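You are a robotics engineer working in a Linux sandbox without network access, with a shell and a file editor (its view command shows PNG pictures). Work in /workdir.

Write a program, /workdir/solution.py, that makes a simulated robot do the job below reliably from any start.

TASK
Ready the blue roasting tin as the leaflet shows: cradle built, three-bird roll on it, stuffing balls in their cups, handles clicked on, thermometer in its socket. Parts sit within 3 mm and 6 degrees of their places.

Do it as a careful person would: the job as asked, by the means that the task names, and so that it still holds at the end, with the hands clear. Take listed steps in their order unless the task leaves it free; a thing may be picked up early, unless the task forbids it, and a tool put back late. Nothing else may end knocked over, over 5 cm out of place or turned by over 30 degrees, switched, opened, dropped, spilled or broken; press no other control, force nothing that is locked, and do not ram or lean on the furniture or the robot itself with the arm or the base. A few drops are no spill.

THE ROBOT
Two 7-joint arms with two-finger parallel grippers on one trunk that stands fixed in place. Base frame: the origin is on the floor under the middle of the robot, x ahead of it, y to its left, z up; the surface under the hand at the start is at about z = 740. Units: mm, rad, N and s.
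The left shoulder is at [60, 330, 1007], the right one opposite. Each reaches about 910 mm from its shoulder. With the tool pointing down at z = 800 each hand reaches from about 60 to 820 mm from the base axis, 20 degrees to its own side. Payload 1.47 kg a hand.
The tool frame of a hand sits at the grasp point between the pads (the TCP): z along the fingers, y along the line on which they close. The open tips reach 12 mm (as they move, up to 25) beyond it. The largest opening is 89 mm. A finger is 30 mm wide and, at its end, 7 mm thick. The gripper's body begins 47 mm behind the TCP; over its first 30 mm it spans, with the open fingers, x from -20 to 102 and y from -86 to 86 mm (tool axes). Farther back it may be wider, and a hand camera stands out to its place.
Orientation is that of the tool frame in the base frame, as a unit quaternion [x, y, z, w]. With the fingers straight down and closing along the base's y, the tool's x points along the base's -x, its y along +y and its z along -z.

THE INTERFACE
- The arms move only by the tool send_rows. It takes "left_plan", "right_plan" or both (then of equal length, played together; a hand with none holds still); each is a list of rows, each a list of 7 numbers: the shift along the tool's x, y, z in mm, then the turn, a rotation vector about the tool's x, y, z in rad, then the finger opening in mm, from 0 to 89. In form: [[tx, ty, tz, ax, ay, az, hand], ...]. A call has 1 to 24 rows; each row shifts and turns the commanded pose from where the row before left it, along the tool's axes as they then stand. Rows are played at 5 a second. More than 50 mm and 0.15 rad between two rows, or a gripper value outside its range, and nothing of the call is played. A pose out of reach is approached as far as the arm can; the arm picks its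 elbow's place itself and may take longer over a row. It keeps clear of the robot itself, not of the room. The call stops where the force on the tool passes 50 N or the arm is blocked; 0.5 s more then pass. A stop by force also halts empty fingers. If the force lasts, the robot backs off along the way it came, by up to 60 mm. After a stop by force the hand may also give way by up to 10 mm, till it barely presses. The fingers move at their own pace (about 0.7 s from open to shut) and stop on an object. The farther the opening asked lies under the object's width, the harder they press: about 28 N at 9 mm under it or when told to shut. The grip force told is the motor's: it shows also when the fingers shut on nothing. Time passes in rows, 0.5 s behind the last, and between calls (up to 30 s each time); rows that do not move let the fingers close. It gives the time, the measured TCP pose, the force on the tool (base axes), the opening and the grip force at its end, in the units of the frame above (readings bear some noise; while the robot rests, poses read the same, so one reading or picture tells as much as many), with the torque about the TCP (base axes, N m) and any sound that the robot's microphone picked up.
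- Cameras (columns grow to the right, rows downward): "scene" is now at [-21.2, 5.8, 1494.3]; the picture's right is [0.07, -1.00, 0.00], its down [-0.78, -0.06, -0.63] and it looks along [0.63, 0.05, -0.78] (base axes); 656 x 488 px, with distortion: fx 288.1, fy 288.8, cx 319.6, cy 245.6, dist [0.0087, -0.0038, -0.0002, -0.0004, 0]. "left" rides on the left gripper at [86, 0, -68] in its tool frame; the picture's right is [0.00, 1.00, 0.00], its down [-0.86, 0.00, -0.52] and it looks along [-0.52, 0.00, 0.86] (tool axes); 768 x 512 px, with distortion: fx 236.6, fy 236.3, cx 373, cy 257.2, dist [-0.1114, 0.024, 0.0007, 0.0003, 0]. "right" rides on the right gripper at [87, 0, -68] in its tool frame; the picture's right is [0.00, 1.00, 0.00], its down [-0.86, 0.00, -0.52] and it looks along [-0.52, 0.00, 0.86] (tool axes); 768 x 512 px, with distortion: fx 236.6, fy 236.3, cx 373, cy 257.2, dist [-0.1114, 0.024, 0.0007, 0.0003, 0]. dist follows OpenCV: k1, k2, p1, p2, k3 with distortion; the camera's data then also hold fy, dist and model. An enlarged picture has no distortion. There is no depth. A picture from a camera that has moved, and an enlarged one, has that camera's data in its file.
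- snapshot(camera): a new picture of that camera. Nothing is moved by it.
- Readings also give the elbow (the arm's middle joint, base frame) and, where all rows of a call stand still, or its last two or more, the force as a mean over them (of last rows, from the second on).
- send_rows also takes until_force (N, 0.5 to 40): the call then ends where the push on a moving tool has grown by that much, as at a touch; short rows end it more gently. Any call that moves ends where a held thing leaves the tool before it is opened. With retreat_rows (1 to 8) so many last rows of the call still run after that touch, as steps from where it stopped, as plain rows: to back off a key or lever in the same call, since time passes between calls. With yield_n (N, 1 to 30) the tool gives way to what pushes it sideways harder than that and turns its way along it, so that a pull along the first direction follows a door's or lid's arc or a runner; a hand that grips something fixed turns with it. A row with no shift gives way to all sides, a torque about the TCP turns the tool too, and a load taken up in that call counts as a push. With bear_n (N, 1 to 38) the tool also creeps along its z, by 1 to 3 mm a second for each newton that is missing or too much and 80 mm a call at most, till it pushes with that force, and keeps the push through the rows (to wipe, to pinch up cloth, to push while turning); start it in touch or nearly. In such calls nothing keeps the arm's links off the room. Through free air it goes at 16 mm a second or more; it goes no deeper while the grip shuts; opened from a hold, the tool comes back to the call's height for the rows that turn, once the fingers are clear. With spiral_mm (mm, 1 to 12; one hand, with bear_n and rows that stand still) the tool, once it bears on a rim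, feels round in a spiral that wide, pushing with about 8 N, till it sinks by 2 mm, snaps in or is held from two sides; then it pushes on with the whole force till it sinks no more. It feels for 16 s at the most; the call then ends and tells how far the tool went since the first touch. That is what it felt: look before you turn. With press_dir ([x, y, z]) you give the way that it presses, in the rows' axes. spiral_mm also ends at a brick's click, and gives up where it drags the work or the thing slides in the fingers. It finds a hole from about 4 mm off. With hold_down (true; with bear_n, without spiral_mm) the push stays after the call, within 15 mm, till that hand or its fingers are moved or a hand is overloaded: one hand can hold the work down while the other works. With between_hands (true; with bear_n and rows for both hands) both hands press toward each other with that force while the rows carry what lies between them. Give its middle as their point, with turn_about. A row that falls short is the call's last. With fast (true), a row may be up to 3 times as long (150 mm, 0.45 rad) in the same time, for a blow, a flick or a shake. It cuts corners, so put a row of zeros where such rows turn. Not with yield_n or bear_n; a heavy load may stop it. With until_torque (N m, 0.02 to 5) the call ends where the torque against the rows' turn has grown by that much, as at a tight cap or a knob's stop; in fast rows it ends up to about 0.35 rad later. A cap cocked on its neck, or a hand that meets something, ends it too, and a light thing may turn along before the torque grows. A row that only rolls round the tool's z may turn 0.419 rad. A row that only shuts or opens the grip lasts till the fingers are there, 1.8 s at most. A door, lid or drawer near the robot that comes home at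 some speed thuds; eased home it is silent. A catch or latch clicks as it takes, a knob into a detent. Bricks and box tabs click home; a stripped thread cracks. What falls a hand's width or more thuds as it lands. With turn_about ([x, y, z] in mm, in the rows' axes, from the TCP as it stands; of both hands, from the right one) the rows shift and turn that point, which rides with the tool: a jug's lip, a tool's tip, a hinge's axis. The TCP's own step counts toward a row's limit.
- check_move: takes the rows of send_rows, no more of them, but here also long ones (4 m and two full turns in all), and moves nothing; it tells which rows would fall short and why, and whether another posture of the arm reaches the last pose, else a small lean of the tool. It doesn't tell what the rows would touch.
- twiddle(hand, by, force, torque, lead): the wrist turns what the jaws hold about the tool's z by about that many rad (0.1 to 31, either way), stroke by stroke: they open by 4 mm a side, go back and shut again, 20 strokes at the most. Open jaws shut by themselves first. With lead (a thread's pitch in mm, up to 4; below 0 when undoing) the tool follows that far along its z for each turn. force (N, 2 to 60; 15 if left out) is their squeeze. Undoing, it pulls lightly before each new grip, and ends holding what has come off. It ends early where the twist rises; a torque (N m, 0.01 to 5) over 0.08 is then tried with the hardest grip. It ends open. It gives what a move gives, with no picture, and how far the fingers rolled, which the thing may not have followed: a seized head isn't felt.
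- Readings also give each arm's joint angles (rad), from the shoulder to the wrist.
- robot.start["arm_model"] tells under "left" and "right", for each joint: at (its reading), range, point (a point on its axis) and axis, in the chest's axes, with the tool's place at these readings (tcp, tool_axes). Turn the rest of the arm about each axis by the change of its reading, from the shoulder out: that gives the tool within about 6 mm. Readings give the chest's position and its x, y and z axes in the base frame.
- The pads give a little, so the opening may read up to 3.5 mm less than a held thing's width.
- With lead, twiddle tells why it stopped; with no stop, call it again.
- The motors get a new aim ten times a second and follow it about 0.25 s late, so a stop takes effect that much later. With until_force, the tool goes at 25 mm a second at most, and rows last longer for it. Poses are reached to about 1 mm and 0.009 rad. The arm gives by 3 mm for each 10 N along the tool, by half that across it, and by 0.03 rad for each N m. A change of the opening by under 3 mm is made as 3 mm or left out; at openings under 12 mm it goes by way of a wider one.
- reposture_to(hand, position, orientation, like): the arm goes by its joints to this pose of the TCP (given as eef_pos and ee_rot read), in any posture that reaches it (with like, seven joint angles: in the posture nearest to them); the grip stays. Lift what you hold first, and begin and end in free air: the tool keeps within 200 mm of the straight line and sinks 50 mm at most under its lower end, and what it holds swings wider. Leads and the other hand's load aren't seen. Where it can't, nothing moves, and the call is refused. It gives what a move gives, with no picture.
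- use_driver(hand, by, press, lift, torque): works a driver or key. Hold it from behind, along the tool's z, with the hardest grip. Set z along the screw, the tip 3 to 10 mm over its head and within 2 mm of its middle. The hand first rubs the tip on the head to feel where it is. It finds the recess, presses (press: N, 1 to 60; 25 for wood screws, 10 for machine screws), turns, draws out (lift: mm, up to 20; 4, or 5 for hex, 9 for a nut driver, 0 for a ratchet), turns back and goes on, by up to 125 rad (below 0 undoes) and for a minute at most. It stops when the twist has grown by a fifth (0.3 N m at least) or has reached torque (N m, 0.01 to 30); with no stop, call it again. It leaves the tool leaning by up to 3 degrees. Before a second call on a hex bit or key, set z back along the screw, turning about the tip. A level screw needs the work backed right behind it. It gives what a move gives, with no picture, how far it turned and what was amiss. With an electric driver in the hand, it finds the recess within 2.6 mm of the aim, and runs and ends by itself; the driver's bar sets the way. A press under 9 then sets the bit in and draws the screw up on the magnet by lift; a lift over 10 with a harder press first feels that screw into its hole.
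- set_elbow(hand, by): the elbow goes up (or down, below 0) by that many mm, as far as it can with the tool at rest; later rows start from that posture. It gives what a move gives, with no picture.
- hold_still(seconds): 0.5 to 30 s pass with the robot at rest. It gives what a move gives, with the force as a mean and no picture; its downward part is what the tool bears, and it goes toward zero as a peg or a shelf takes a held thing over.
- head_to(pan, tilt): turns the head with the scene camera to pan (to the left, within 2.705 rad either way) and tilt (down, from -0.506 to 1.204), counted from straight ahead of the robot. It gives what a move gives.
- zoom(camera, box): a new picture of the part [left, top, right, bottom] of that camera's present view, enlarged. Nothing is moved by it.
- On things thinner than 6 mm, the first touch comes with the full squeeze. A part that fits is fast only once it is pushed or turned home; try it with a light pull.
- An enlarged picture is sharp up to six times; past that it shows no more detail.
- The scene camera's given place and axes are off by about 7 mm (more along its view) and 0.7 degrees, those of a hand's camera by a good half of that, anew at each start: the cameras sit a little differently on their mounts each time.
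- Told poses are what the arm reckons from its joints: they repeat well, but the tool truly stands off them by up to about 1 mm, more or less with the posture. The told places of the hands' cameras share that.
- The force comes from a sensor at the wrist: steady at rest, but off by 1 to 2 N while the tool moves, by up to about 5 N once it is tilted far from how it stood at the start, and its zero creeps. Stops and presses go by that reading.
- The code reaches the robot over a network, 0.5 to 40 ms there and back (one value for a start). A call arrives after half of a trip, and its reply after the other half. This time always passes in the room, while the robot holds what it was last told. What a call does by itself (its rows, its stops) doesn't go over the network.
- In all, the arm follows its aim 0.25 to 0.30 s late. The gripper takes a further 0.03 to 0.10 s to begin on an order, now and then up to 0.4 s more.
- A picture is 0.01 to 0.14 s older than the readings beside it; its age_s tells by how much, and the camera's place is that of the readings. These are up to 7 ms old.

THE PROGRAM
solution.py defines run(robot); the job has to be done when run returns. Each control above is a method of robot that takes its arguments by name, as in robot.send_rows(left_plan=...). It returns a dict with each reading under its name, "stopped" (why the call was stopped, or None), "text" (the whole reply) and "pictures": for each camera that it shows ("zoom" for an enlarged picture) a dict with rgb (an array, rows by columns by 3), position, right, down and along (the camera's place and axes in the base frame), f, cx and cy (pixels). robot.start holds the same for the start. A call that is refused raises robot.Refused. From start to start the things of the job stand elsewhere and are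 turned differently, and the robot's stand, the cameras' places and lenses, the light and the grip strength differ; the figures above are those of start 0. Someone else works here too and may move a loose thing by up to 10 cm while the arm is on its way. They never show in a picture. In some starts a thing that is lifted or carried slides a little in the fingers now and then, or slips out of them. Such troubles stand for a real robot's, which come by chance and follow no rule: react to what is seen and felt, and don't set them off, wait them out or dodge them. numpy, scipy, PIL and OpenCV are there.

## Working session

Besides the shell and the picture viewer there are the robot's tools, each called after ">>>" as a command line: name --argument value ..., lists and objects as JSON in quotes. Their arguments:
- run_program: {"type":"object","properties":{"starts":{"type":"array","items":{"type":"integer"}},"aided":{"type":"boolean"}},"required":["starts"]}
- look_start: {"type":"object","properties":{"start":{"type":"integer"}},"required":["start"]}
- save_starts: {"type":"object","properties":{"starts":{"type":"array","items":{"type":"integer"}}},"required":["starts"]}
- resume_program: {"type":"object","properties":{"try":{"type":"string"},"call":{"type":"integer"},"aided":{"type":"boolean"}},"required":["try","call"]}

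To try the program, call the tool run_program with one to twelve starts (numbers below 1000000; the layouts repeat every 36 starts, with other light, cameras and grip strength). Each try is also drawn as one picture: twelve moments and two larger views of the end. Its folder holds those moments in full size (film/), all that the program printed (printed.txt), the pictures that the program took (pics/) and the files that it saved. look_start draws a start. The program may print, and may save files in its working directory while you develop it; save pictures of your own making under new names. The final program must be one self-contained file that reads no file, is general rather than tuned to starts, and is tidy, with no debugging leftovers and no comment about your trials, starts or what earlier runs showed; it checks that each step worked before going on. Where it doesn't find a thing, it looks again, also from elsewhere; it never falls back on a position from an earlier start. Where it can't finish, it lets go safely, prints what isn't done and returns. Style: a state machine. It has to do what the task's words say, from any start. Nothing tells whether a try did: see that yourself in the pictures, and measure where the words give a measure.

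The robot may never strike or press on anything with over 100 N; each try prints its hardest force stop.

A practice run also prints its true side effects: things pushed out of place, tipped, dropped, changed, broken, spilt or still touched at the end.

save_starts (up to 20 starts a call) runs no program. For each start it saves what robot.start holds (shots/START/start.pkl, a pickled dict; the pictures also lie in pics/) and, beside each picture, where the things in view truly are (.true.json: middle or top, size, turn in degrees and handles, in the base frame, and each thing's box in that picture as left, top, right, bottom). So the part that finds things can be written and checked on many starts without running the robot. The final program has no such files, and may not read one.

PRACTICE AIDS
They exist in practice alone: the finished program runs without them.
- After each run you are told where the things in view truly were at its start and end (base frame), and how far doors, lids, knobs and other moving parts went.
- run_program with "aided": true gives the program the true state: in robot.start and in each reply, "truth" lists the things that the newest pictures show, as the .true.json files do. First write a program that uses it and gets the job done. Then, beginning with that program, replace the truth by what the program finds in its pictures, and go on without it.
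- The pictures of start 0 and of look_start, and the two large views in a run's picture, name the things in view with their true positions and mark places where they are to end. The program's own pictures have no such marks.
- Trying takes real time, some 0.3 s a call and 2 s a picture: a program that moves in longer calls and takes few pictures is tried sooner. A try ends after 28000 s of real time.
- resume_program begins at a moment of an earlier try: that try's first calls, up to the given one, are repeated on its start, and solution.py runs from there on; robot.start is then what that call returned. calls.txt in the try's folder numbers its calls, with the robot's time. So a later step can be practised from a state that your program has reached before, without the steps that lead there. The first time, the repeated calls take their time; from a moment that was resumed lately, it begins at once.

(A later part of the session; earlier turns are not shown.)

>>> run_program --starts '[107,121,112,119,127,108,110,114,131,136,141,142]'

```text
start 107: the program ran to its end; ended at 1155 s after 683 calls; force stops 0; side effects: none; picture: runs/073_start107/film.png
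truly, at the start (base frame, mm): blue roasting tin middle [543.0, 227.0, 758.0], turned -175.0 degrees; cradle frame middle [524.0, 447.0, 791.0], turned -89.0 degrees; cradle frame middle [525.0, 399.0, 791.0], turned -89.0 degrees; cradle rod middle [662.0, 523.0, 759.0], turned -99.0 degrees; cradle rod middle [694.0, 518.0, 759.0], turned -99.0 degrees; cradle rod middle [725.0, 513.0, 759.0], turned -99.0 degrees; cradle rod middle [757.0, 508.0, 759.0], turned -99.0 degrees; cradle rod middle [788.0, 504.0, 759.0], turned -99.0 degrees; three-bird roll middle [694.0, -85.0, 772.0], turned -87.0 degrees; stuffing ball middle [558.0, -70.0, 759.0], turned -156.0 degrees; stuffing ball middle [368.0, 31.0, 755.0], turned -89.0 degrees; stuffing ball middle [882.0, -37.0, 755.0], turned -38.0 degrees; stuffing ball middle [540.0, -140.0, 759.0], turned -171.0 degrees; stuffing ball middle [764.0, 224.0, 755.0], turned -93.0 degrees; stuffing ball middle [401.0, -186.0, 755.0], turned -66.0 degrees; stuffing ball middle [859.0, -96.0, 755.0], turned -29.0 degrees
truly, at the end (base frame, mm): blue roasting tin middle [543.0, 227.0, 758.0], turned -175.0 degrees; cradle frame middle [449.0, 218.0, 787.0], turned -175.0 degrees; cradle frame middle [638.0, 236.0, 787.0], turned -175.0 degrees; cradle rod middle [544.0, 227.0, 770.0], turned -175.0 degrees; cradle rod middle [546.0, 205.0, 780.0], turned -174.0 degrees; cradle rod middle [541.0, 249.0, 780.0], turned -174.0 degrees; cradle rod middle [548.0, 186.0, 786.0], turned -174.0 degrees; cradle rod middle [539.0, 269.0, 786.0], turned -174.0 degrees; three-bird roll middle [543.0, 227.0, 803.0], turned 6.0 degrees; stuffing ball middle [583.0, 146.0, 759.0], turned 134.0 degrees; stuffing ball middle [567.0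, 316.0, 759.0], turned 52.0 degrees; stuffing ball middle [437.0, 303.0, 759.0], turned -167.0 degrees; stuffing ball middle [501.0, 310.0, 759.0], turned 112.0 degrees; stuffing ball middle [633.0, 323.0, 759.0], turned -132.0 degrees; stuffing ball middle [518.0, 138.0, 759.0], turned -90.0 degrees; stuffing ball middle [450.0, 132.0, 759.0], turned 54.0 degrees

start 121: the program ran to its end; ended at 1050 s after 660 calls; force stops 0; side effects: none; picture: runs/073_start121/film.png
truly, at the start (base frame, mm): blue roasting tin middle [565.0, 60.0, 758.0], turned -90.0 degrees; cradle frame middle [458.0, 300.0, 791.0], turned -83.0 degrees; cradle frame middle [463.0, 253.0, 791.0], turned -83.0 degrees; cradle rod middle [616.0, 357.0, 759.0], turned -86.0 degrees; cradle rod middle [648.0, 360.0, 759.0], turned -86.0 degrees; cradle rod middle [680.0, 362.0, 759.0], turned -86.0 degrees; cradle rod middle [712.0, 365.0, 759.0], turned -86.0 degrees; cradle rod middle [744.0, 367.0, 759.0], turned -86.0 degrees; three-bird roll middle [629.0, -240.0, 772.0], turned -90.0 degrees; stuffing ball middle [337.0, 23.0, 755.0], turned -23.0 degrees; stuffing ball middle [331.0, -167.0, 755.0], turned -143.0 degrees; stuffing ball middle [764.0, -179.0, 755.0], turned -116.0 degrees; stuffing ball middle [321.0, -324.0, 755.0], turned -126.0 degrees; stuffing ball middle [513.0, -319.0, 759.0], turned -97.0 degrees; stuffing ball middle [405.0, -7.0, 755.0], turned 62.0 degrees; stuffing ball middle [719.0, -269.0, 755.0], turned -25.0 degrees
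truly, at the end (base frame, mm): blue roasting tin middle [565.0, 60.0, 758.0], turned -90.0 degrees; cradle frame middle [566.0, -35.0, 787.0], turned -90.0 degrees; cradle frame middle [564.0, 155.0, 787.0], turned -90.0 degrees; cradle rod middle [566.0, 60.0, 770.0], turned -89.0 degrees; cradle rod middle [587.0, 61.0, 780.0], turned -90.0 degrees; cradle rod middle [543.0, 61.0, 780.0], turned -90.0 degrees; cradle rod middle [607.0, 62.0, 786.0], turned -89.0 degrees; cradle rod middle [523.0, 61.0, 786.0], turned -89.0 degrees; three-bird roll middle [565.0, 62.0, 803.0], turned -90.0 degrees; stuffing ball middle [478.0, 27.0, 759.0], turned 22.0 degrees; stuffing ball middle [478.0, -39.0, 759.0], turned -173.0 degrees; stuffing ball middle [649.0, 94.0, 759.0], turned -131.0 degrees; stuffing ball middle [481.0, 160.0, 759.0], turned 46.0 degrees; stuffing ball middle [650.0, -38.0, 759.0], turned -172.0 degrees; stuffing ball middle [649.0, 160.0, 759.0], turned 108.0 degrees; stuffing ball middle [651.0, 28.0, 759.0], turned -25.0 degrees
slid frame [-0.3 -0.  -2.1  0.  -1.6  0. ]

start 112: the program ran to its end; ended at 1294 s after 736 calls; force stops 0; side effects: none; picture: runs/073_start112/film.png
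truly, at the start (base frame, mm): blue roasting tin middle [565.0, 60.0, 758.0], turned -90.0 degrees; cradle frame middle [457.0, 315.0, 791.0], turned -81.0 degrees; cradle frame middle [465.0, 268.0, 791.0], turned -81.0 degrees; cradle rod middle [614.0, 342.0, 759.0], turned -91.0 degrees; cradle rod middle [646.0, 341.0, 759.0], turned -91.0 degrees; cradle rod middle [678.0, 340.0, 759.0], turned -91.0 degrees; cradle rod middle [710.0, 339.0, 759.0], turned -91.0 degrees; cradle rod middle [742.0, 339.0, 759.0], turned -91.0 degrees; three-bird roll middle [629.0, -240.0, 772.0], turned -90.0 degrees; stuffing ball middle [810.0, -200.0, 755.0], turned -102.0 degrees; stuffing ball middle [557.0, -267.0, 759.0], turned 166.0 degrees; stuffing ball middle [755.0, -225.0, 755.0], turned 174.0 degrees; stuffing ball middle [304.0, -179.0, 755.0], turned -61.0 degrees; stuffing ball middle [364.0, -35.0, 755.0], turned -128.0 degrees; stuffing ball middle [332.0, -279.0, 755.0], turned 176.0 degrees; stuffing ball middle [470.0, -338.0, 760.0], turned -66.0 degrees
truly, at the end (base frame, mm): blue roasting tin middle [565.0, 60.0, 758.0], turned -90.0 degrees; cradle frame middle [565.0, -35.0, 787.0], turned -90.0 degrees; cradle frame middle [566.0, 155.0, 787.0], turned -90.0 degrees; cradle rod middle [566.0, 60.0, 770.0], turned 90.0 degrees; cradle rod middle [587.0, 60.0, 780.0], turned 90.0 degrees; cradle rod middle [543.0, 60.0, 780.0], turned 90.0 degrees; cradle rod middle [607.0, 61.0, 786.0], turned 90.0 degrees; cradle rod middle [524.0, 61.0, 786.0], turned 90.0 degrees; three-bird roll middle [565.0, 60.0, 803.0], turned -90.0 degrees; stuffing ball middle [480.0, 160.0, 759.0], turned -116.0 degrees; stuffing ball middle [651.0, 29.0, 759.0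], turned 166.0 degrees; stuffing ball middle [650.0, 94.0, 759.0], turned 159.0 degrees; stuffing ball middle [478.0, -38.0, 759.0], turned -83.0 degrees; stuffing ball middle [650.0, 159.0, 759.0], turned -83.0 degrees; stuffing ball middle [479.0, 94.0, 759.0], turned -94.0 degrees; stuffing ball middle [480.0, 28.0, 759.0], turned -70.0 degrees
slid rod [ 0.7 -0.   0.2 -0.  -1.5  0. ]

start 119: the program ran to its end; ended at 1853 s after 745 calls; force stops 0; side effects: none; picture: runs/073_start119/film.png
truly, at the start (base frame, mm): blue roasting tin middle [665.0, 110.0, 758.0], turned -90.0 degrees; cradle frame middle [606.0, 398.0, 791.0], turned -87.0 degrees; cradle frame middle [608.0, 350.0, 791.0], turned -87.0 degrees; cradle rod middle [709.0, 444.0, 759.0], turned -92.0 degrees; cradle rod middle [741.0, 443.0, 759.0], turned -92.0 degrees; cradle rod middle [773.0, 442.0, 759.0], turned -92.0 degrees; cradle rod middle [804.0, 441.0, 759.0], turned -92.0 degrees; cradle rod middle [836.0, 440.0, 759.0], turned -92.0 degrees; three-bird roll middle [729.0, -190.0, 772.0], turned -90.0 degrees; stuffing ball middle [444.0, 15.0, 755.0], turned -133.0 degrees; stuffing ball middle [440.0, -148.0, 755.0], turned -20.0 degrees; stuffing ball middle [507.0, -55.0, 755.0], turned 67.0 degrees; stuffing ball middle [479.0, 145.0, 755.0], turned -175.0 degrees; stuffing ball middle [646.0, -176.0, 759.0], turned -104.0 degrees; stuffing ball middle [849.0, -121.0, 755.0], turned -17.0 degrees; stuffing ball middle [835.0, -223.0, 755.0], turned -166.0 degrees
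truly, at the end (base frame, mm): blue roasting tin middle [665.0, 110.0, 758.0], turned -90.0 degrees; cradle frame middle [665.0, 205.0, 787.0], turned -90.0 degrees; cradle frame middle [666.0, 15.0, 787.0], turned -90.0 degrees; cradle rod middle [687.0, 111.0, 780.0], turned 90.0 degrees; cradle rod middle [666.0, 111.0, 770.0], turned -90.0 degrees; cradle rod middle [643.0, 111.0, 780.0], turned -90.0 degrees; cradle rod middle [708.0, 110.0, 786.0], turned 90.0 degrees; cradle rod middle [624.0, 113.0, 786.0], turned -90.0 degrees; three-bird roll middle [661.0, 109.0, 793.0], turned 92.0 degrees; stuffing ball middle [444.0, 15.0, 755.0], turned -133.0 degrees; stuffing ball middle [307.0, -153.0, 755.0], turned 12.0 degrees; stuffing ball middle [507.0, -55.0, 755.0], turned 67.0 degrees; stuffing ball middle [479.0, 145.0, 755.0], turned -175.0 degrees; stuffing ball middle [406.0, -208.0, 759.0], turned -114.0 degrees; stuffing ball middle [849.0, -121.0, 755.0], turned -17.0 degrees; stuffing ball middle [835.0, -223.0, 755.0], turned -166.0 degrees
setback in LIFT the rod didn't come up
LOST rod [709. 441. 866.] 160
slid roll [  8.1  -0.  -15.8   0.    1.4  -0. ]
slid roll [-4.1  0.  10.8  0.  14.5 -0. ]
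setback in CARRY the roll has slipped out of the fingers
setback in CARRY the roll has slipped out of the fingers
LOST roll [657. 106. 900.] 366
setback in CHOOSE a roll is not in sight
setback in CHOOSE a roll is not in sight
setback in CHECK the roll doesn't sit right
setback in CHOOSE the roll can't be brought to its place
Stopped because the roll can't be brought to its place. Not in place: 1 x roll, 8 x ball, 2 x handle, 1 x thermometer

start 127: the program ran to its end; ended at 869 s after 505 calls; force stops 0; side effects: none; picture: runs/073_start127/film.png
truly, at the start (base frame, mm): blue roasting tin middle [665.0, 160.0, 758.0], turned -90.0 degrees; cradle frame middle [605.0, 408.0, 791.0], turned -89.0 degrees; cradle frame middle [606.0, 360.0, 791.0], turned -89.0 degrees; cradle rod middle [704.0, 435.0, 759.0], turned -85.0 degrees; cradle rod middle [736.0, 437.0, 759.0], turned -85.0 degrees; cradle rod middle [768.0, 440.0, 759.0], turned -85.0 degrees; cradle rod middle [800.0, 443.0, 759.0], turned -85.0 degrees; cradle rod middle [832.0, 446.0, 759.0], turned -85.0 degrees; three-bird roll middle [729.0, -140.0, 772.0], turned -90.0 degrees; stuffing ball middle [519.0, -123.0, 755.0], turned 122.0 degrees; stuffing ball middle [611.0, -54.0, 759.0], turned 73.0 degrees; stuffing ball middle [487.0, -329.0, 755.0], turned 21.0 degrees; stuffing ball middle [652.0, -193.0, 759.0], turned -85.0 degrees; stuffing ball middle [832.0, 152.0, 755.0], turned -151.0 degrees; stuffing ball middle [480.0, 106.0, 755.0], turned -134.0 degrees; stuffing ball middle [859.0, -107.0, 755.0], turned -22.0 degrees
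truly, at the end (base frame, mm): blue roasting tin middle [665.0, 160.0, 758.0], turned -90.0 degrees; cradle frame middle [665.0, 255.0, 787.0], turned -90.0 degrees; cradle frame middle [665.0, 66.0, 787.0], turned -90.0 degrees; cradle rod middle [665.0, 162.0, 770.0], turned 90.0 degrees; cradle rod middle [687.0, 160.0, 780.0], turned 90.0 degrees; cradle rod middle [643.0, 160.0, 780.0], turned 90.0 degrees; cradle rod middle [707.0, 160.0, 786.0], turned 90.0 degrees; cradle rod middle [623.0, 160.0, 786.0], turned 91.0 degrees; three-bird roll middle [665.0, 159.0, 803.0], turned -90.0 degrees; stuffing ball middle [519.0, -123.0, 755.0], turned 122.0 degrees; stuffing ball middle [474.0, 21.0, 755.0], turned 98.0 degrees; stuffing ball middle [487.0, -329.0, 755.0], turned 21.0 degrees; stuffing ball middle [652.0, -193.0, 759.0], turned -85.0 degrees; stuffing ball middle [832.0, 152.0, 755.0], turned -151.0 degrees; stuffing ball middle [480.0, 106.0, 755.0], turned -134.0 degrees; stuffing ball middle [859.0, -107.0, 755.0], turned -22.0 degrees
setback in CARRY the arm was stopped on its way
LOST frame [664.  75. 878.] 84
slid rod [ 1.6 -0.  -1.1 -0.  -1.5  0. ]
slid roll [-1.5 -0.   0.5 -0.   1.2 -0. ]
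setback in CHOOSE shifting the ball doesn't bring it within reach
setback in CHOOSE shifting the ball doesn't bring it within reach
setback in CHOOSE shifting the ball doesn't bring it within reach
setback in CHOOSE shifting the ball doesn't bring it within reach
setback in CHOOSE shifting the ball doesn't bring it within reach
setback in CHOOSE shifting the ball doesn't bring it within reach
Stopped because shifting the ball doesn't bring it within reach. Not in place: 8 x ball, 2 x handle, 1 x thermometer

start 108: the program ran to its end; ended at 1555 s after 824 calls; force stops 0; side effects: none; picture: runs/073_start108/film.png
truly, at the start (base frame, mm): blue roasting tin middle [665.0, 60.0, 758.0], turned -90.0 degrees; cradle frame middle [574.0, 318.0, 791.0], turned -95.0 degrees; cradle frame middle [570.0, 270.0, 791.0], turned -95.0 degrees; cradle rod middle [710.0, 375.0, 759.0], turned -95.0 degrees; cradle rod middle [742.0, 372.0, 759.0], turned -95.0 degrees; cradle rod middle [774.0, 370.0, 759.0], turned -95.0 degrees; cradle rod middle [805.0, 367.0, 759.0], turned -95.0 degrees; cradle rod middle [837.0, 365.0, 759.0], turned -95.0 degrees; three-bird roll middle [734.0, -254.0, 772.0], turned -90.0 degrees; stuffing ball middle [621.0, -170.0, 759.0], turned 67.0 degrees; stuffing ball middle [471.0, -71.0, 755.0], turned -67.0 degrees; stuffing ball middle [434.0, -275.0, 755.0], turned 153.0 degrees; stuffing ball middle [603.0, -287.0, 759.0], turned -13.0 degrees; stuffing ball middle [508.0, -317.0, 755.0], turned 102.0 degrees; stuffing ball middle [846.0, -225.0, 755.0], turned -126.0 degrees; stuffing ball middle [453.0, -191.0, 755.0], turned -87.0 degrees
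truly, at the end (base frame, mm): blue roasting tin middle [665.0, 60.0, 758.0], turned -90.0 degrees; cradle frame middle [665.0, -35.0, 787.0], turned -90.0 degrees; cradle frame middle [665.0, 155.0, 787.0], turned -90.0 degrees; cradle rod middle [707.0, 61.0, 786.0], turned 90.0 degrees; cradle rod middle [643.0, 59.0, 780.0], turned 90.0 degrees; cradle rod middle [665.0, 60.0, 770.0], turned 90.0 degrees; cradle rod middle [687.0, 60.0, 780.0], turned 90.0 degrees; cradle rod middle [623.0, 60.0, 786.0], turned 90.0 degrees; three-bird roll middle [665.0, 60.0, 803.0], turned -90.0 degrees; stuffing ball middle [750.0, -37.0, 759.0], turned 68.0 degrees; stuffing ball middle [753.0, 27.0, 759.0], turned 38.0 degrees; stuffing ball middle [750.0, 160.0, 759.0], turned -170.0 degrees; stuffing ball middle [580.0, 28.0, 759.0], turned -29.0 degrees; stuffing ball middle [580.0, -39.0, 759.0], turned 111.0 degrees; stuffing ball middle [579.0, 159.0, 759.0], turned -143.0 degrees; stuffing ball middle [750.0, 94.0, 759.0], turned -28.0 degrees

start 110: the program ran to its end; ended at 1281 s after 757 calls; force stops 0; side effects: roast roll broken; picture: runs/073_start110/film.png
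truly, at the start (base frame, mm): blue roasting tin middle [565.0, 60.0, 758.0], turned -90.0 degrees; cradle frame middle [505.0, 301.0, 791.0], turned -86.0 degrees; cradle frame middle [509.0, 253.0, 791.0], turned -86.0 degrees; cradle rod middle [611.0, 355.0, 759.0], turned -85.0 degrees; cradle rod middle [643.0, 358.0, 759.0], turned -85.0 degrees; cradle rod middle [675.0, 361.0, 759.0], turned -85.0 degrees; cradle rod middle [707.0, 363.0, 759.0], turned -85.0 degrees; cradle rod middle [739.0, 366.0, 759.0], turned -85.0 degrees; three-bird roll middle [629.0, -240.0, 772.0], turned -90.0 degrees; stuffing ball middle [370.0, 68.0, 755.0], turned -7.0 degrees; stuffing ball middle [732.0, -185.0, 755.0], turned 10.0 degrees; stuffing ball middle [539.0, -215.0, 759.0], turned 94.0 degrees; stuffing ball middle [397.0, -317.0, 755.0], turned 36.0 degrees; stuffing ball middle [496.0, -306.0, 759.0], turned 38.0 degrees; stuffing ball middle [313.0, -100.0, 755.0], turned 112.0 degrees; stuffing ball middle [750.0, -302.0, 755.0], turned 52.0 degrees
truly, at the end (base frame, mm): blue roasting tin middle [565.0, 60.0, 758.0], turned -90.0 degrees; cradle frame middle [565.0, 155.0, 787.0], turned -90.0 degrees; cradle frame middle [565.0, -35.0, 787.0], turned -90.0 degrees; cradle rod middle [566.0, 60.0, 770.0], turned -90.0 degrees; cradle rod middle [587.0, 61.0, 780.0], turned -90.0 degrees; cradle rod middle [543.0, 60.0, 780.0], turned -90.0 degrees; cradle rod middle [607.0, 60.0, 786.0], turned -90.0 degrees; cradle rod middle [524.0, 60.0, 786.0], turned -90.0 degrees; three-bird roll middle [565.0, 60.0, 802.0], turned -90.0 degrees; stuffing ball middle [650.0, 159.0, 759.0], turned 38.0 degrees; stuffing ball middle [650.0, 94.0, 759.0],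 turned -4.0 degrees; stuffing ball middle [651.0, 27.0, 759.0], turned 79.0 degrees; stuffing ball middle [480.0, 93.0, 759.0], turned 36.0 degrees; stuffing ball middle [480.0, -38.0, 759.0], turned 38.0 degrees; stuffing ball middle [480.0, 159.0, 759.0], turned 67.0 degrees; stuffing ball middle [651.0, -38.0, 759.0], turned 52.0 degrees
setback in DRAG the fingers met something on their way down
setback in DRAG the fingers met something on their way down
slid handle [-0.1 -0.   2.2 -0.   0.5  0. ]
slid thermometer [ 0.6 -0.   2.8 -0.  -0.  -0. ]

start 114: the program ran to its end; ended at 1370 s after 775 calls; force stops 0; side effects: none; picture: runs/073_start114/film.png
truly, at the start (base frame, mm): blue roasting tin middle [615.0, 110.0, 758.0], turned -90.0 degrees; cradle frame middle [497.0, 357.0, 791.0], turned -82.0 degrees; cradle frame middle [503.0, 310.0, 791.0], turned -82.0 degrees; cradle rod middle [663.0, 384.0, 759.0], turned -88.0 degrees; cradle rod middle [695.0, 386.0, 759.0], turned -88.0 degrees; cradle rod middle [727.0, 387.0, 759.0], turned -88.0 degrees; cradle rod middle [759.0, 388.0, 759.0], turned -88.0 degrees; cradle rod middle [791.0, 390.0, 759.0], turned -88.0 degrees; three-bird roll middle [701.0, -186.0, 772.0], turned -91.0 degrees; stuffing ball middle [459.0, -102.0, 755.0], turned 10.0 degrees; stuffing ball middle [772.0, -243.0, 756.0], turned 75.0 degrees; stuffing ball middle [544.0, -91.0, 759.0], turned 67.0 degrees; stuffing ball middle [800.0, -157.0, 755.0], turned -90.0 degrees; stuffing ball middle [793.0, -78.0, 755.0], turned 178.0 degrees; stuffing ball middle [372.0, -107.0, 755.0], turned -138.0 degrees; stuffing ball middle [585.0, -175.0, 759.0], turned 28.0 degrees
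truly, at the end (base frame, mm): blue roasting tin middle [615.0, 110.0, 758.0], turned -90.0 degrees; cradle frame middle [614.0, 15.0, 787.0], turned -90.0 degrees; cradle frame middle [615.0, 205.0, 787.0], turned -90.0 degrees; cradle rod middle [615.0, 111.0, 770.0], turned 90.0 degrees; cradle rod middle [637.0, 109.0, 780.0], turned 90.0 degrees; cradle rod middle [593.0, 110.0, 780.0], turned 90.0 degrees; cradle rod middle [657.0, 109.0, 786.0], turned 90.0 degrees; cradle rod middle [573.0, 109.0, 786.0], turned 90.0 degrees; three-bird roll middle [615.0, 110.0, 803.0], turned -90.0 degrees; stuffing ball middle [700.0, 77.0, 759.0], turned 55.0 degrees; stuffing ball middle [529.0, 209.0, 759.0], turned -120.0 degrees; stuffing ball middle [529.0, 10.0, 759.0], turned 68.0 degrees; stuffing ball middle [530.0, 77.0, 759.0], turned -107.0 degrees; stuffing ball middle [530.0, 144.0, 759.0], turned 133.0 degrees; stuffing ball middle [700.0, 143.0, 759.0], turned -77.0 degrees; stuffing ball middle [701.0, 10.0, 759.0], turned 22.0 degrees
slid rod [ 2.3  0.  -0.6  0.  -2.   0. ]
slid rod [ 1.6  0.  -0.5  0.  -1.2  0. ]
setback in CHOOSE the ball can't be brought to its place
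setback in AIM the ball isn't where it was
slid handle [-0.9  0.   4.  -0.   0.  -0. ]

start 131: the program ran to its end; ended at 1066 s after 669 calls; force stops 0; side effects: none; picture: runs/073_start131/film.png
truly, at the start (base frame, mm): blue roasting tin middle [413.0, 124.0, 758.0], turned 8.0 degrees; cradle frame middle [482.0, 351.0, 791.0], turned -85.0 degrees; cradle frame middle [487.0, 303.0, 791.0], turned -85.0 degrees; cradle rod middle [590.0, 404.0, 759.0], turned -83.0 degrees; cradle rod middle [622.0, 408.0, 759.0], turned -83.0 degrees; cradle rod middle [653.0, 411.0, 759.0], turned -83.0 degrees; cradle rod middle [685.0, 415.0, 759.0], turned -83.0 degrees; cradle rod middle [717.0, 418.0, 759.0], turned -83.0 degrees; three-bird roll middle [629.0, -190.0, 772.0], turned -90.0 degrees; stuffing ball middle [614.0, 12.0, 755.0], turned -166.0 degrees; stuffing ball middle [721.0, -72.0, 755.0], turned 97.0 degrees; stuffing ball middle [539.0, -167.0, 759.0], turned 110.0 degrees; stuffing ball middle [555.0, -105.0, 759.0], turned -4.0 degrees; stuffing ball middle [785.0, -158.0, 755.0], turned -168.0 degrees; stuffing ball middle [413.0, -275.0, 755.0], turned -86.0 degrees; stuffing ball middle [402.0, -157.0, 755.0], turned 167.0 degrees
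truly, at the end (base frame, mm): blue roasting tin middle [413.0, 124.0, 758.0], turned 8.0 degrees; cradle frame middle [507.0, 138.0, 787.0], turned 9.0 degrees; cradle frame middle [319.0, 110.0, 787.0], turned -171.0 degrees; cradle rod middle [413.0, 124.0, 770.0], turned -171.0 degrees; cradle rod middle [417.0, 102.0, 780.0], turned -171.0 degrees; cradle rod middle [410.0, 146.0, 780.0], turned -171.0 degrees; cradle rod middle [420.0, 82.0, 786.0], turned -171.0 degrees; cradle rod middle [406.0, 165.0, 786.0], turned -171.0 degrees; three-bird roll middle [413.0, 124.0, 803.0], turned -171.0 degrees; stuffing ball middle [523.0, 53.0, 759.0], turned -98.0 degrees; stuffing ball middle [328.0, 25.0, 759.0], turned 135.0 degrees; stuffing ball middle [458.0, 45.0, 759.0], turned -166.0 degrees; stuffing ball middle [498.0, 223.0, 759.0], turned -10.0 degrees; stuffing ball middle [304.0, 194.0, 759.0], turned -3.0 degrees; stuffing ball middle [367.0, 205.0, 759.0], turned -3.0 degrees; stuffing ball middle [394.0, 35.0, 759.0], turned 145.0 degrees
slid frame [ 1.3  0.   2.  -0.   1.9 -0. ]
setback in SEAT the frame doesn't go down into its place
slid frame [-1.6  0.   1.2  0.   0.  -0. ]
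slid rod [ 1.3 -0.   0.1 -0.  -2.3 -0. ]
slid rod [ 1.9 -0.   1.  -0.  -2.1 -0. ]
slid handle [-1.9 -0.   4.9  0.  10.6  0. ]
setback in CARRY there is nowhere to put the handle
setback in CARRY there is nowhere to put the handle
setback in CARRY there is nowhere to put the handle
setback in CARRY there is nowhere to put the handle
setback in CARRY there is nowhere to put the handle
setback in CARRY there is nowhere to put the handle
Stopped because there is nowhere to put the handle. Not in place: 1 x handle, 1 x thermometer

start 136: the program ran to its end; ended at 1115 s after 701 calls; force stops 0; side effects: none; picture: runs/073_start136/film.png
truly, at the start (base frame, mm): blue roasting tin middle [565.0, 60.0, 758.0], turned -90.0 degrees; cradle frame middle [491.0, 327.0, 791.0], turned -86.0 degrees; cradle frame middle [494.0, 279.0, 791.0], turned -86.0 degrees; cradle rod middle [583.0, 401.0, 759.0], turned -92.0 degrees; cradle rod middle [615.0, 400.0, 759.0], turned -92.0 degrees; cradle rod middle [647.0, 399.0, 759.0], turned -92.0 degrees; cradle rod middle [679.0, 398.0, 759.0], turned -92.0 degrees; cradle rod middle [711.0, 397.0, 759.0], turned -92.0 degrees; three-bird roll middle [629.0, -240.0, 772.0], turned -90.0 degrees; stuffing ball middle [357.0, 58.0, 755.0], turned 99.0 degrees; stuffing ball middle [389.0, -259.0, 755.0], turned -179.0 degrees; stuffing ball middle [744.0, -186.0, 755.0], turned 129.0 degrees; stuffing ball middle [531.0, -312.0, 759.0], turned 111.0 degrees; stuffing ball middle [364.0, -328.0, 755.0], turned 35.0 degrees; stuffing ball middle [823.0, -153.0, 755.0], turned 0.0 degrees; stuffing ball middle [338.0, -111.0, 755.0], turned 157.0 degrees
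truly, at the end (base frame, mm): blue roasting tin middle [565.0, 60.0, 758.0], turned -90.0 degrees; cradle frame middle [565.0, -35.0, 787.0], turned -90.0 degrees; cradle frame middle [564.0, 155.0, 787.0], turned -90.0 degrees; cradle rod middle [523.0, 60.0, 786.0], turned -90.0 degrees; cradle rod middle [607.0, 60.0, 786.0], turned -90.0 degrees; cradle rod middle [543.0, 61.0, 780.0], turned 90.0 degrees; cradle rod middle [565.0, 61.0, 770.0], turned 90.0 degrees; cradle rod middle [587.0, 61.0, 780.0], turned 90.0 degrees; three-bird roll middle [565.0, 60.0, 803.0], turned -90.0 degrees; stuffing ball middle [650.0, 158.0, 759.0], turned 144.0 degrees; stuffing ball middle [479.0, -38.0, 759.0], turned 174.0 degrees; stuffing ball middle [651.0, 94.0, 759.0], turned 112.0 degrees; stuffing ball middle [651.0, 27.0, 759.0], turned 109.0 degrees; stuffing ball middle [479.0, 93.0, 759.0], turned 35.0 degrees; stuffing ball middle [480.0, 160.0, 759.0], turned -15.0 degrees; stuffing ball middle [479.0, 27.0, 759.0], turned -144.0 degrees

start 141: the program ran to its end; ended at 1205 s after 735 calls; force stops 0; side effects: none; picture: runs/073_start141/film.png
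truly, at the start (base frame, mm): blue roasting tin middle [565.0, 110.0, 758.0], turned -90.0 degrees; cradle frame middle [358.0, 228.0, 791.0], turned -79.0 degrees; cradle frame middle [368.0, 181.0, 791.0], turned -79.0 degrees; cradle rod middle [603.0, 410.0, 759.0], turned -85.0 degrees; cradle rod middle [634.0, 413.0, 759.0], turned -85.0 degrees; cradle rod middle [666.0, 415.0, 759.0], turned -85.0 degrees; cradle rod middle [698.0, 418.0, 759.0], turned -85.0 degrees; cradle rod middle [730.0, 421.0, 759.0], turned -85.0 degrees; three-bird roll middle [629.0, -190.0, 772.0], turned -90.0 degrees; stuffing ball middle [351.0, -3.0, 755.0], turned 107.0 degrees; stuffing ball middle [726.0, -259.0, 755.0], turned 42.0 degrees; stuffing ball middle [489.0, -187.0, 759.0], turned 87.0 degrees; stuffing ball middle [522.0, -90.0, 760.0], turned -59.0 degrees; stuffing ball middle [365.0, -208.0, 755.0], turned -156.0 degrees; stuffing ball middle [717.0, -101.0, 755.0], turned 84.0 degrees; stuffing ball middle [489.0, -237.0, 759.0], turned 80.0 degrees
truly, at the end (base frame, mm): blue roasting tin middle [565.0, 110.0, 758.0], turned -90.0 degrees; cradle frame middle [565.0, 15.0, 787.0], turned -90.0 degrees; cradle frame middle [565.0, 205.0, 787.0], turned -90.0 degrees; cradle rod middle [565.0, 112.0, 770.0], turned 90.0 degrees; cradle rod middle [587.0, 110.0, 780.0], turned 90.0 degrees; cradle rod middle [543.0, 111.0, 780.0], turned 90.0 degrees; cradle rod middle [607.0, 111.0, 786.0], turned 90.0 degrees; cradle rod middle [523.0, 111.0, 786.0], turned 90.0 degrees; three-bird roll middle [565.0, 110.0, 803.0], turned -90.0 degrees; stuffing ball middle [651.0, 144.0, 759.0], turned 152.0 degrees; stuffing ball middle [651.0, 11.0, 759.0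], turned 42.0 degrees; stuffing ball middle [479.0, 144.0, 759.0], turned 50.0 degrees; stuffing ball middle [650.0, 210.0, 759.0], turned 32.0 degrees; stuffing ball middle [479.0, 77.0, 759.0], turned -171.0 degrees; stuffing ball middle [478.0, 11.0, 759.0], turned 84.0 degrees; stuffing ball middle [479.0, 210.0, 759.0], turned 80.0 degrees
slid rod [ 2.5  0.   2.6 -0.  -1.5  0. ]
slid rod [ 2.2 -0.   1.2 -0.  -1.5  0. ]
setback in CHECK the rod doesn't sit right
slid rod [ 1.7  0.   1.   0.  -2.5  0. ]
slid handle [ 1.3 -0.  -0.1 -0.  -2.4 -0. ]

start 142: the program ran to its end; ended at 1847 s after 813 calls; force stops 0; side effects: roast roll broken; picture: runs/073_start142/film.png
truly, at the start (base frame, mm): blue roasting tin middle [516.0, 86.0, 758.0], turned 4.0 degrees; cradle frame middle [474.0, 315.0, 791.0], turned -97.0 degrees; cradle frame middle [468.0, 268.0, 791.0], turned -97.0 degrees; cradle rod middle [652.0, 427.0, 759.0], turned -93.0 degrees; cradle rod middle [684.0, 426.0, 759.0], turned -93.0 degrees; cradle rod middle [716.0, 424.0, 759.0], turned -93.0 degrees; cradle rod middle [747.0, 423.0, 759.0], turned -93.0 degrees; cradle rod middle [779.0, 421.0, 759.0], turned -93.0 degrees; three-bird roll middle [679.0, -190.0, 772.0], turned -90.0 degrees; stuffing ball middle [407.0, -133.0, 755.0], turned 46.0 degrees; stuffing ball middle [419.0, -244.0, 755.0], turned -66.0 degrees; stuffing ball middle [715.0, 186.0, 755.0], turned -132.0 degrees; stuffing ball middle [597.0, -235.0, 759.0], turned 19.0 degrees; stuffing ball middle [850.0, -158.0, 755.0], turned 98.0 degrees; stuffing ball middle [713.0, 60.0, 755.0], turned -75.0 degrees; stuffing ball middle [827.0, -230.0, 755.0], turned -82.0 degrees
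truly, at the end (base frame, mm): blue roasting tin middle [516.0, 86.0, 758.0], turned 4.0 degrees; cradle frame middle [422.0, 80.0, 787.0], turned -176.0 degrees; cradle frame middle [611.0, 92.0, 787.0], turned -176.0 degrees; cradle rod middle [514.0, 107.0, 780.0], turned -176.0 degrees; cradle rod middle [519.0, 44.0, 786.0], turned -176.0 degrees; cradle rod middle [516.0, 86.0, 770.0], turned -176.0 degrees; cradle rod middle [517.0, 65.0, 780.0], turned -176.0 degrees; cradle rod middle [513.0, 128.0, 786.0], turned -176.0 degrees; three-bird roll middle [516.0, 86.0, 802.0], turned -176.0 degrees; stuffing ball middle [407.0, -133.0, 755.0], turned 46.0 degrees; stuffing ball middle [419.0, -244.0, 755.0], turned -66.0 degrees; stuffing ball middle [715.0, 186.0, 755.0], turned -132.0 degrees; stuffing ball middle [597.0, -235.0, 759.0], turned 19.0 degrees; stuffing ball middle [850.0, -158.0, 755.0], turned 98.0 degrees; stuffing ball middle [713.0, 60.0, 755.0], turned -75.0 degrees; stuffing ball middle [827.0, -230.0, 755.0], turned -82.0 degrees
setback in CHECK the roll doesn't sit right
setback in GRASP the roll isn't where it was
setback in CHOOSE a roll is not in sight
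setback in CHOOSE a roll is not in sight
setback in CHOOSE a roll is not in sight
setback in CHOOSE a roll is not in sight
Stopped because a roll is not in sight. Not in place: 1 x roll, 8 x ball, 2 x handle, 1 x thermometer
```

```bash
cd /workdir && cat src/50_hand.py
```

```text
# ---------------------------------------------------------------- cameras and hands

class Camera:
    """Takes enlarged pictures; mount corrects the camera's told pose."""

    def __init__(self, robot, name):
        self.robot, self.name = robot, name
        self.lens = robot.start["pictures"][name]
        self.mount = np.eye(4)

    def picture(self, pose, points):
        """A picture that holds the points, with the camera at pose.

        The place told with a picture stands a little off the arm's readings, so the one derived from these is kept."""
        size = np.array(self.lens["rgb"].shape[1::-1])
        local = carry(inverse(pose @ self.mount), points)
        plane = (local[:, :2] / np.maximum(local[:, 2:], 10)).clip(-1.6, 1.6)
        square = (plane ** 2).sum(1, keepdims=True).clip(0, 2.5)
        k1, k2 = self.lens.get("dist", (0, 0))[:2]
        pixels = self.lens["f"] * plane * (1 + k1 * square + k2 * square ** 2) + [self.lens["cx"], self.lens["cy"]]
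        low, high = pixels.min(0).clip(0, size), pixels.max(0).clip(0, size)
        half = size * np.clip(((high - low) / size).max(), 1 / 6, 0.98) / 2
        middle = ((low + high) / 2).clip(half, size - half)
        box = [int(v) for v in np.r_[middle - half, middle + half]]
        data = self.robot.zoom(camera=self.name, box=box)["pictures"]["zoom"]
        picture = Picture(dict(data, position=pose[:3, 3]), self.mount)
        _CALLS[1] += 1; picture.number = _CALLS[1] - 1; _CALLS[0] += 1; log("    zoom", picture.number, box)  #dev
        return picture


def paced(path, speed):
    """One pose a row along the path; fast moves ease in and out."""
    steps = np.array([untwist(inverse(A) @ B) for A, B in zip(path, path[1:])])
    lengths = np.maximum(np.linalg.norm(steps[:, :3], axis=1), 5.5 * np.linalg.norm(steps[:, 3:], axis=1)) + 1e-6
    marks = np.r_[0, np.cumsum(lengths)]
    pace = np.ones(int(np.ceil(marks[-1] * 5 / speed)))
    if speed > 60 and marks[-1] > 8:
        pace = np.r_[0.25, 0.6, pace[1:], 0.6, 0.25]
    poses = []
    for mark in np.cumsum(pace) / pace.sum() * marks[-1]:
        k = min(np.searchsorted(marks, mark), len(steps)) - 1
        poses.append(path[k] @ twist(steps[k] * (mark - marks[k]) / lengths[k]))
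    return poses


class Hand:
    """One arm with its gripper and camera. aim is the commanded pose, pose the measured one.

    rest is out of the head's view of the table. The arm gets there by its joints from gate, where the upper arm stands
    upright, which keeps the elbow off the wall. failures are poses at which something went wrong. tip is where the fingers truly stand in the
    told tool frame, and bias is how far off this arm reckons the tin."""

    def __init__(self, robot, name):
        self.robot, self.name = robot, name
        self.side = 1 if name == "left" else -1
        self.camera, self.tip = Camera(robot, name), np.eye(4)
        self.note(robot.start)
        self.aim, self.opening = self.pose, min(self.gap, 89.0)
        self.parked, self.failures, self.bias = False, [], np.eye(4)
        self.camera_on_tool = inverse(self.pose) @ camera_pose(self.camera.lens)
        self.rest = tool_pose(parking_place(self.side), 0)
        self.gate = tool_pose((520, 200 * self.side, 1100), 0)

    def note(self, reply):
        def read(key):
            return np.array(reply[f"{self.name}_{key}"], float)

        told = shift(*read("eef_pos"))
        told[:3, :3] = Rotation.from_quat(read("ee_rot")).as_matrix()
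        self.pose = told @ self.tip
        self.force, self.torque, self.joints = read("ft_force"), read("wrist_torque"), read("joint angles")
        self.gap, self.squeeze, self.elbow = float(read("finger_gap")), float(read("gripper_force")), read("elbow")
        self.stopped = reply["stopped"]
        self.snapped = any(line.startswith("heard") and "snap" in line for line in reply["text"].splitlines())
        log_reply(self, reply)  #dev

    def move_tip(self, by):
        self.tip, self.pose, self.aim = self.tip @ by, self.pose @ by, self.aim @ by
        self.camera_on_tool = inverse(by) @ self.camera_on_tool

    def play(self, poses, **options):
        """Passes through the poses, one a row. False if the move was cut short."""
        for first in range(0, len(poses), 24):
            path = [self.aim, *poses[first:first + 24]]
            steps = [untwist(inverse(A) @ B) for A, B in zip(path, path[1:])]
            told = (untwist(self.tip @ twist(step) @ inverse(self.tip)) for step in steps)
            rows = [[*step[:3].tolist(), *np.radians(step[3:]).tolist(), float(self.opening)] for step in told]
            log("play", len(rows), options)  #dev
            self.aim = path[-1]  #dev
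            self.note(self.robot.send_rows(**{self.name + "_plan": rows}, **options))
            self.aim = path[-1]
            if self.stopped:
                passed = (A @ twist(step * share) for A, step in zip(path, steps) for share in np.linspace(0, 1, 21))
                self.aim = min(passed, key=lambda T: sum(apart(T, self.pose)))
            if self.stopped or "until_force" not in options:
                self.track()
            if self.stopped:
                return False
        return True

    def track(self):
        """Rows are relative, so aim can drift from what the arm is really told: this keeps it near the measured pose."""
        error = untwist(inverse(self.aim) @ self.pose).reshape(2, 3)
        excess = (np.linalg.norm(error, axis=1, keepdims=True) - [[1.0], [0.55]]).clip(0)
        self.aim = self.aim @ twist((unit(error) * excess).ravel())

    def follow(self, legs, speed=200.0, **options):
        """Moves along the legs (lists of poses) at up to speed, in mm/s."""
        poses = [self.aim]
        for leg in legs:
            poses += paced([poses[-1], *leg], speed)
        return self.play(poses[1:] + poses[-1:] * (not options), **options)

    def go(self, T, speed=120.0, **options):
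        return self.follow([[T]], speed, **options)

    def feel(self, T, speed, force):
        """Moves to T, unless it meets something first. True if it did."""
        speed = max(speed, apart(self.aim, T)[0] / 4.6)
        return not self.go(T, speed, until_force=force)

    def press(self, force):
        """Pushes straight down in short steps till something snaps or the force is reached, and eases off again.

        The arm gives outward as it pushes, so the aim is drawn in to match. True if something snapped."""
        aim, start, free, snapped = self.aim, self.pose[:3, 3], self.force, False
        outward = unit((start - shoulder(self.side))[:2])
        for _ in range(16):
            if snapped or self.force[2] - free[2] > force:
                break
            aside = 0.3 * (self.force - free)[:2] - 0.5 * (self.pose[:3, 3] - start)[:2] - 0.75 * outward
            self.play([shift(*aside, -2.5) @ self.aim], until_force=40)
            snapped = self.snapped
        self.follow([[raised(aim, self.pose[2, 3] - start[2])]], 30, until_force=40)
        return snapped

    def settle(self, T, within=0.25):
        """Goes to T and corrects what the arm falls short by sideways."""
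        self.go(T, 60)
        for _ in range(4):
            error = T[:2, 3] - self.pose[:2, 3]
            if np.linalg.norm(error) > within:
                self.go(shift(*0.8 * error) @ self.aim)

    def open_to(self, opening):
        self.opening = float(np.clip(opening, 0, 89))
        self.play([self.aim])

    def pinch(self, opening, squeeze):
        """Shuts the fingers on something soft, a little farther each time, till they hold it steadily with that squeeze."""
        for _ in range(5):
            self.open_to(opening)
            for _ in range(4):
                gap, force = self.gap, self.squeeze
                if self.play([self.aim]) and abs(self.gap - gap) < 0.6 and abs(self.squeeze - force) < 1.6:
                    break
            if self.squeeze > squeeze:
                break
            self.open_to(opening + 3.5)
            opening -= 1.1

    def swing_to(self, T):
        """Goes to T by the joints, into the elbow-up posture."""
        try:
            self.note(self.robot.reposture_to(hand=self.name, position=(T @ inverse(self.tip))[:3, 3].tolist(),
                                              orientation=Rotation.from_matrix(T[:3, :3]).as_quat().tolist(),
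                                              like=posture(self.side, T)[0].tolist()))
        except self.robot.Refused as refusal:
            log("REFUSED", refusal)  #dev
            return False
        self.aim = self.pose if self.stopped else T
        return not self.stopped

    def raise_elbow(self, room):
        """Brings the elbow back up if it has drifted too far for an arm with that much room."""
        if np.linalg.norm(self.elbow - posture(self.side, self.aim)[1]) > np.clip(room - 20, 22, 70):
            log("elbow", room)  #dev
            self.swing_to(self.aim)

    def picture(self, points):
        """A picture of the points. It also tells where the tool stood, and the fingers as solids."""
        picture = self.camera.picture(self.pose @ self.camera_on_tool, points)
        picture.tool = picture.told @ inverse(self.camera_on_tool)
        fingers = Shape(mesh=100.0)
        for (low, high), k in itertools.product(finger_boxes(self.gap), (1, -1)):
            fingers.box(low * [1, k, 1], high * [1, k, 1])
        picture.screens = picture.fingers = list(fingers.solids_at(picture.tool))
        return picture
```

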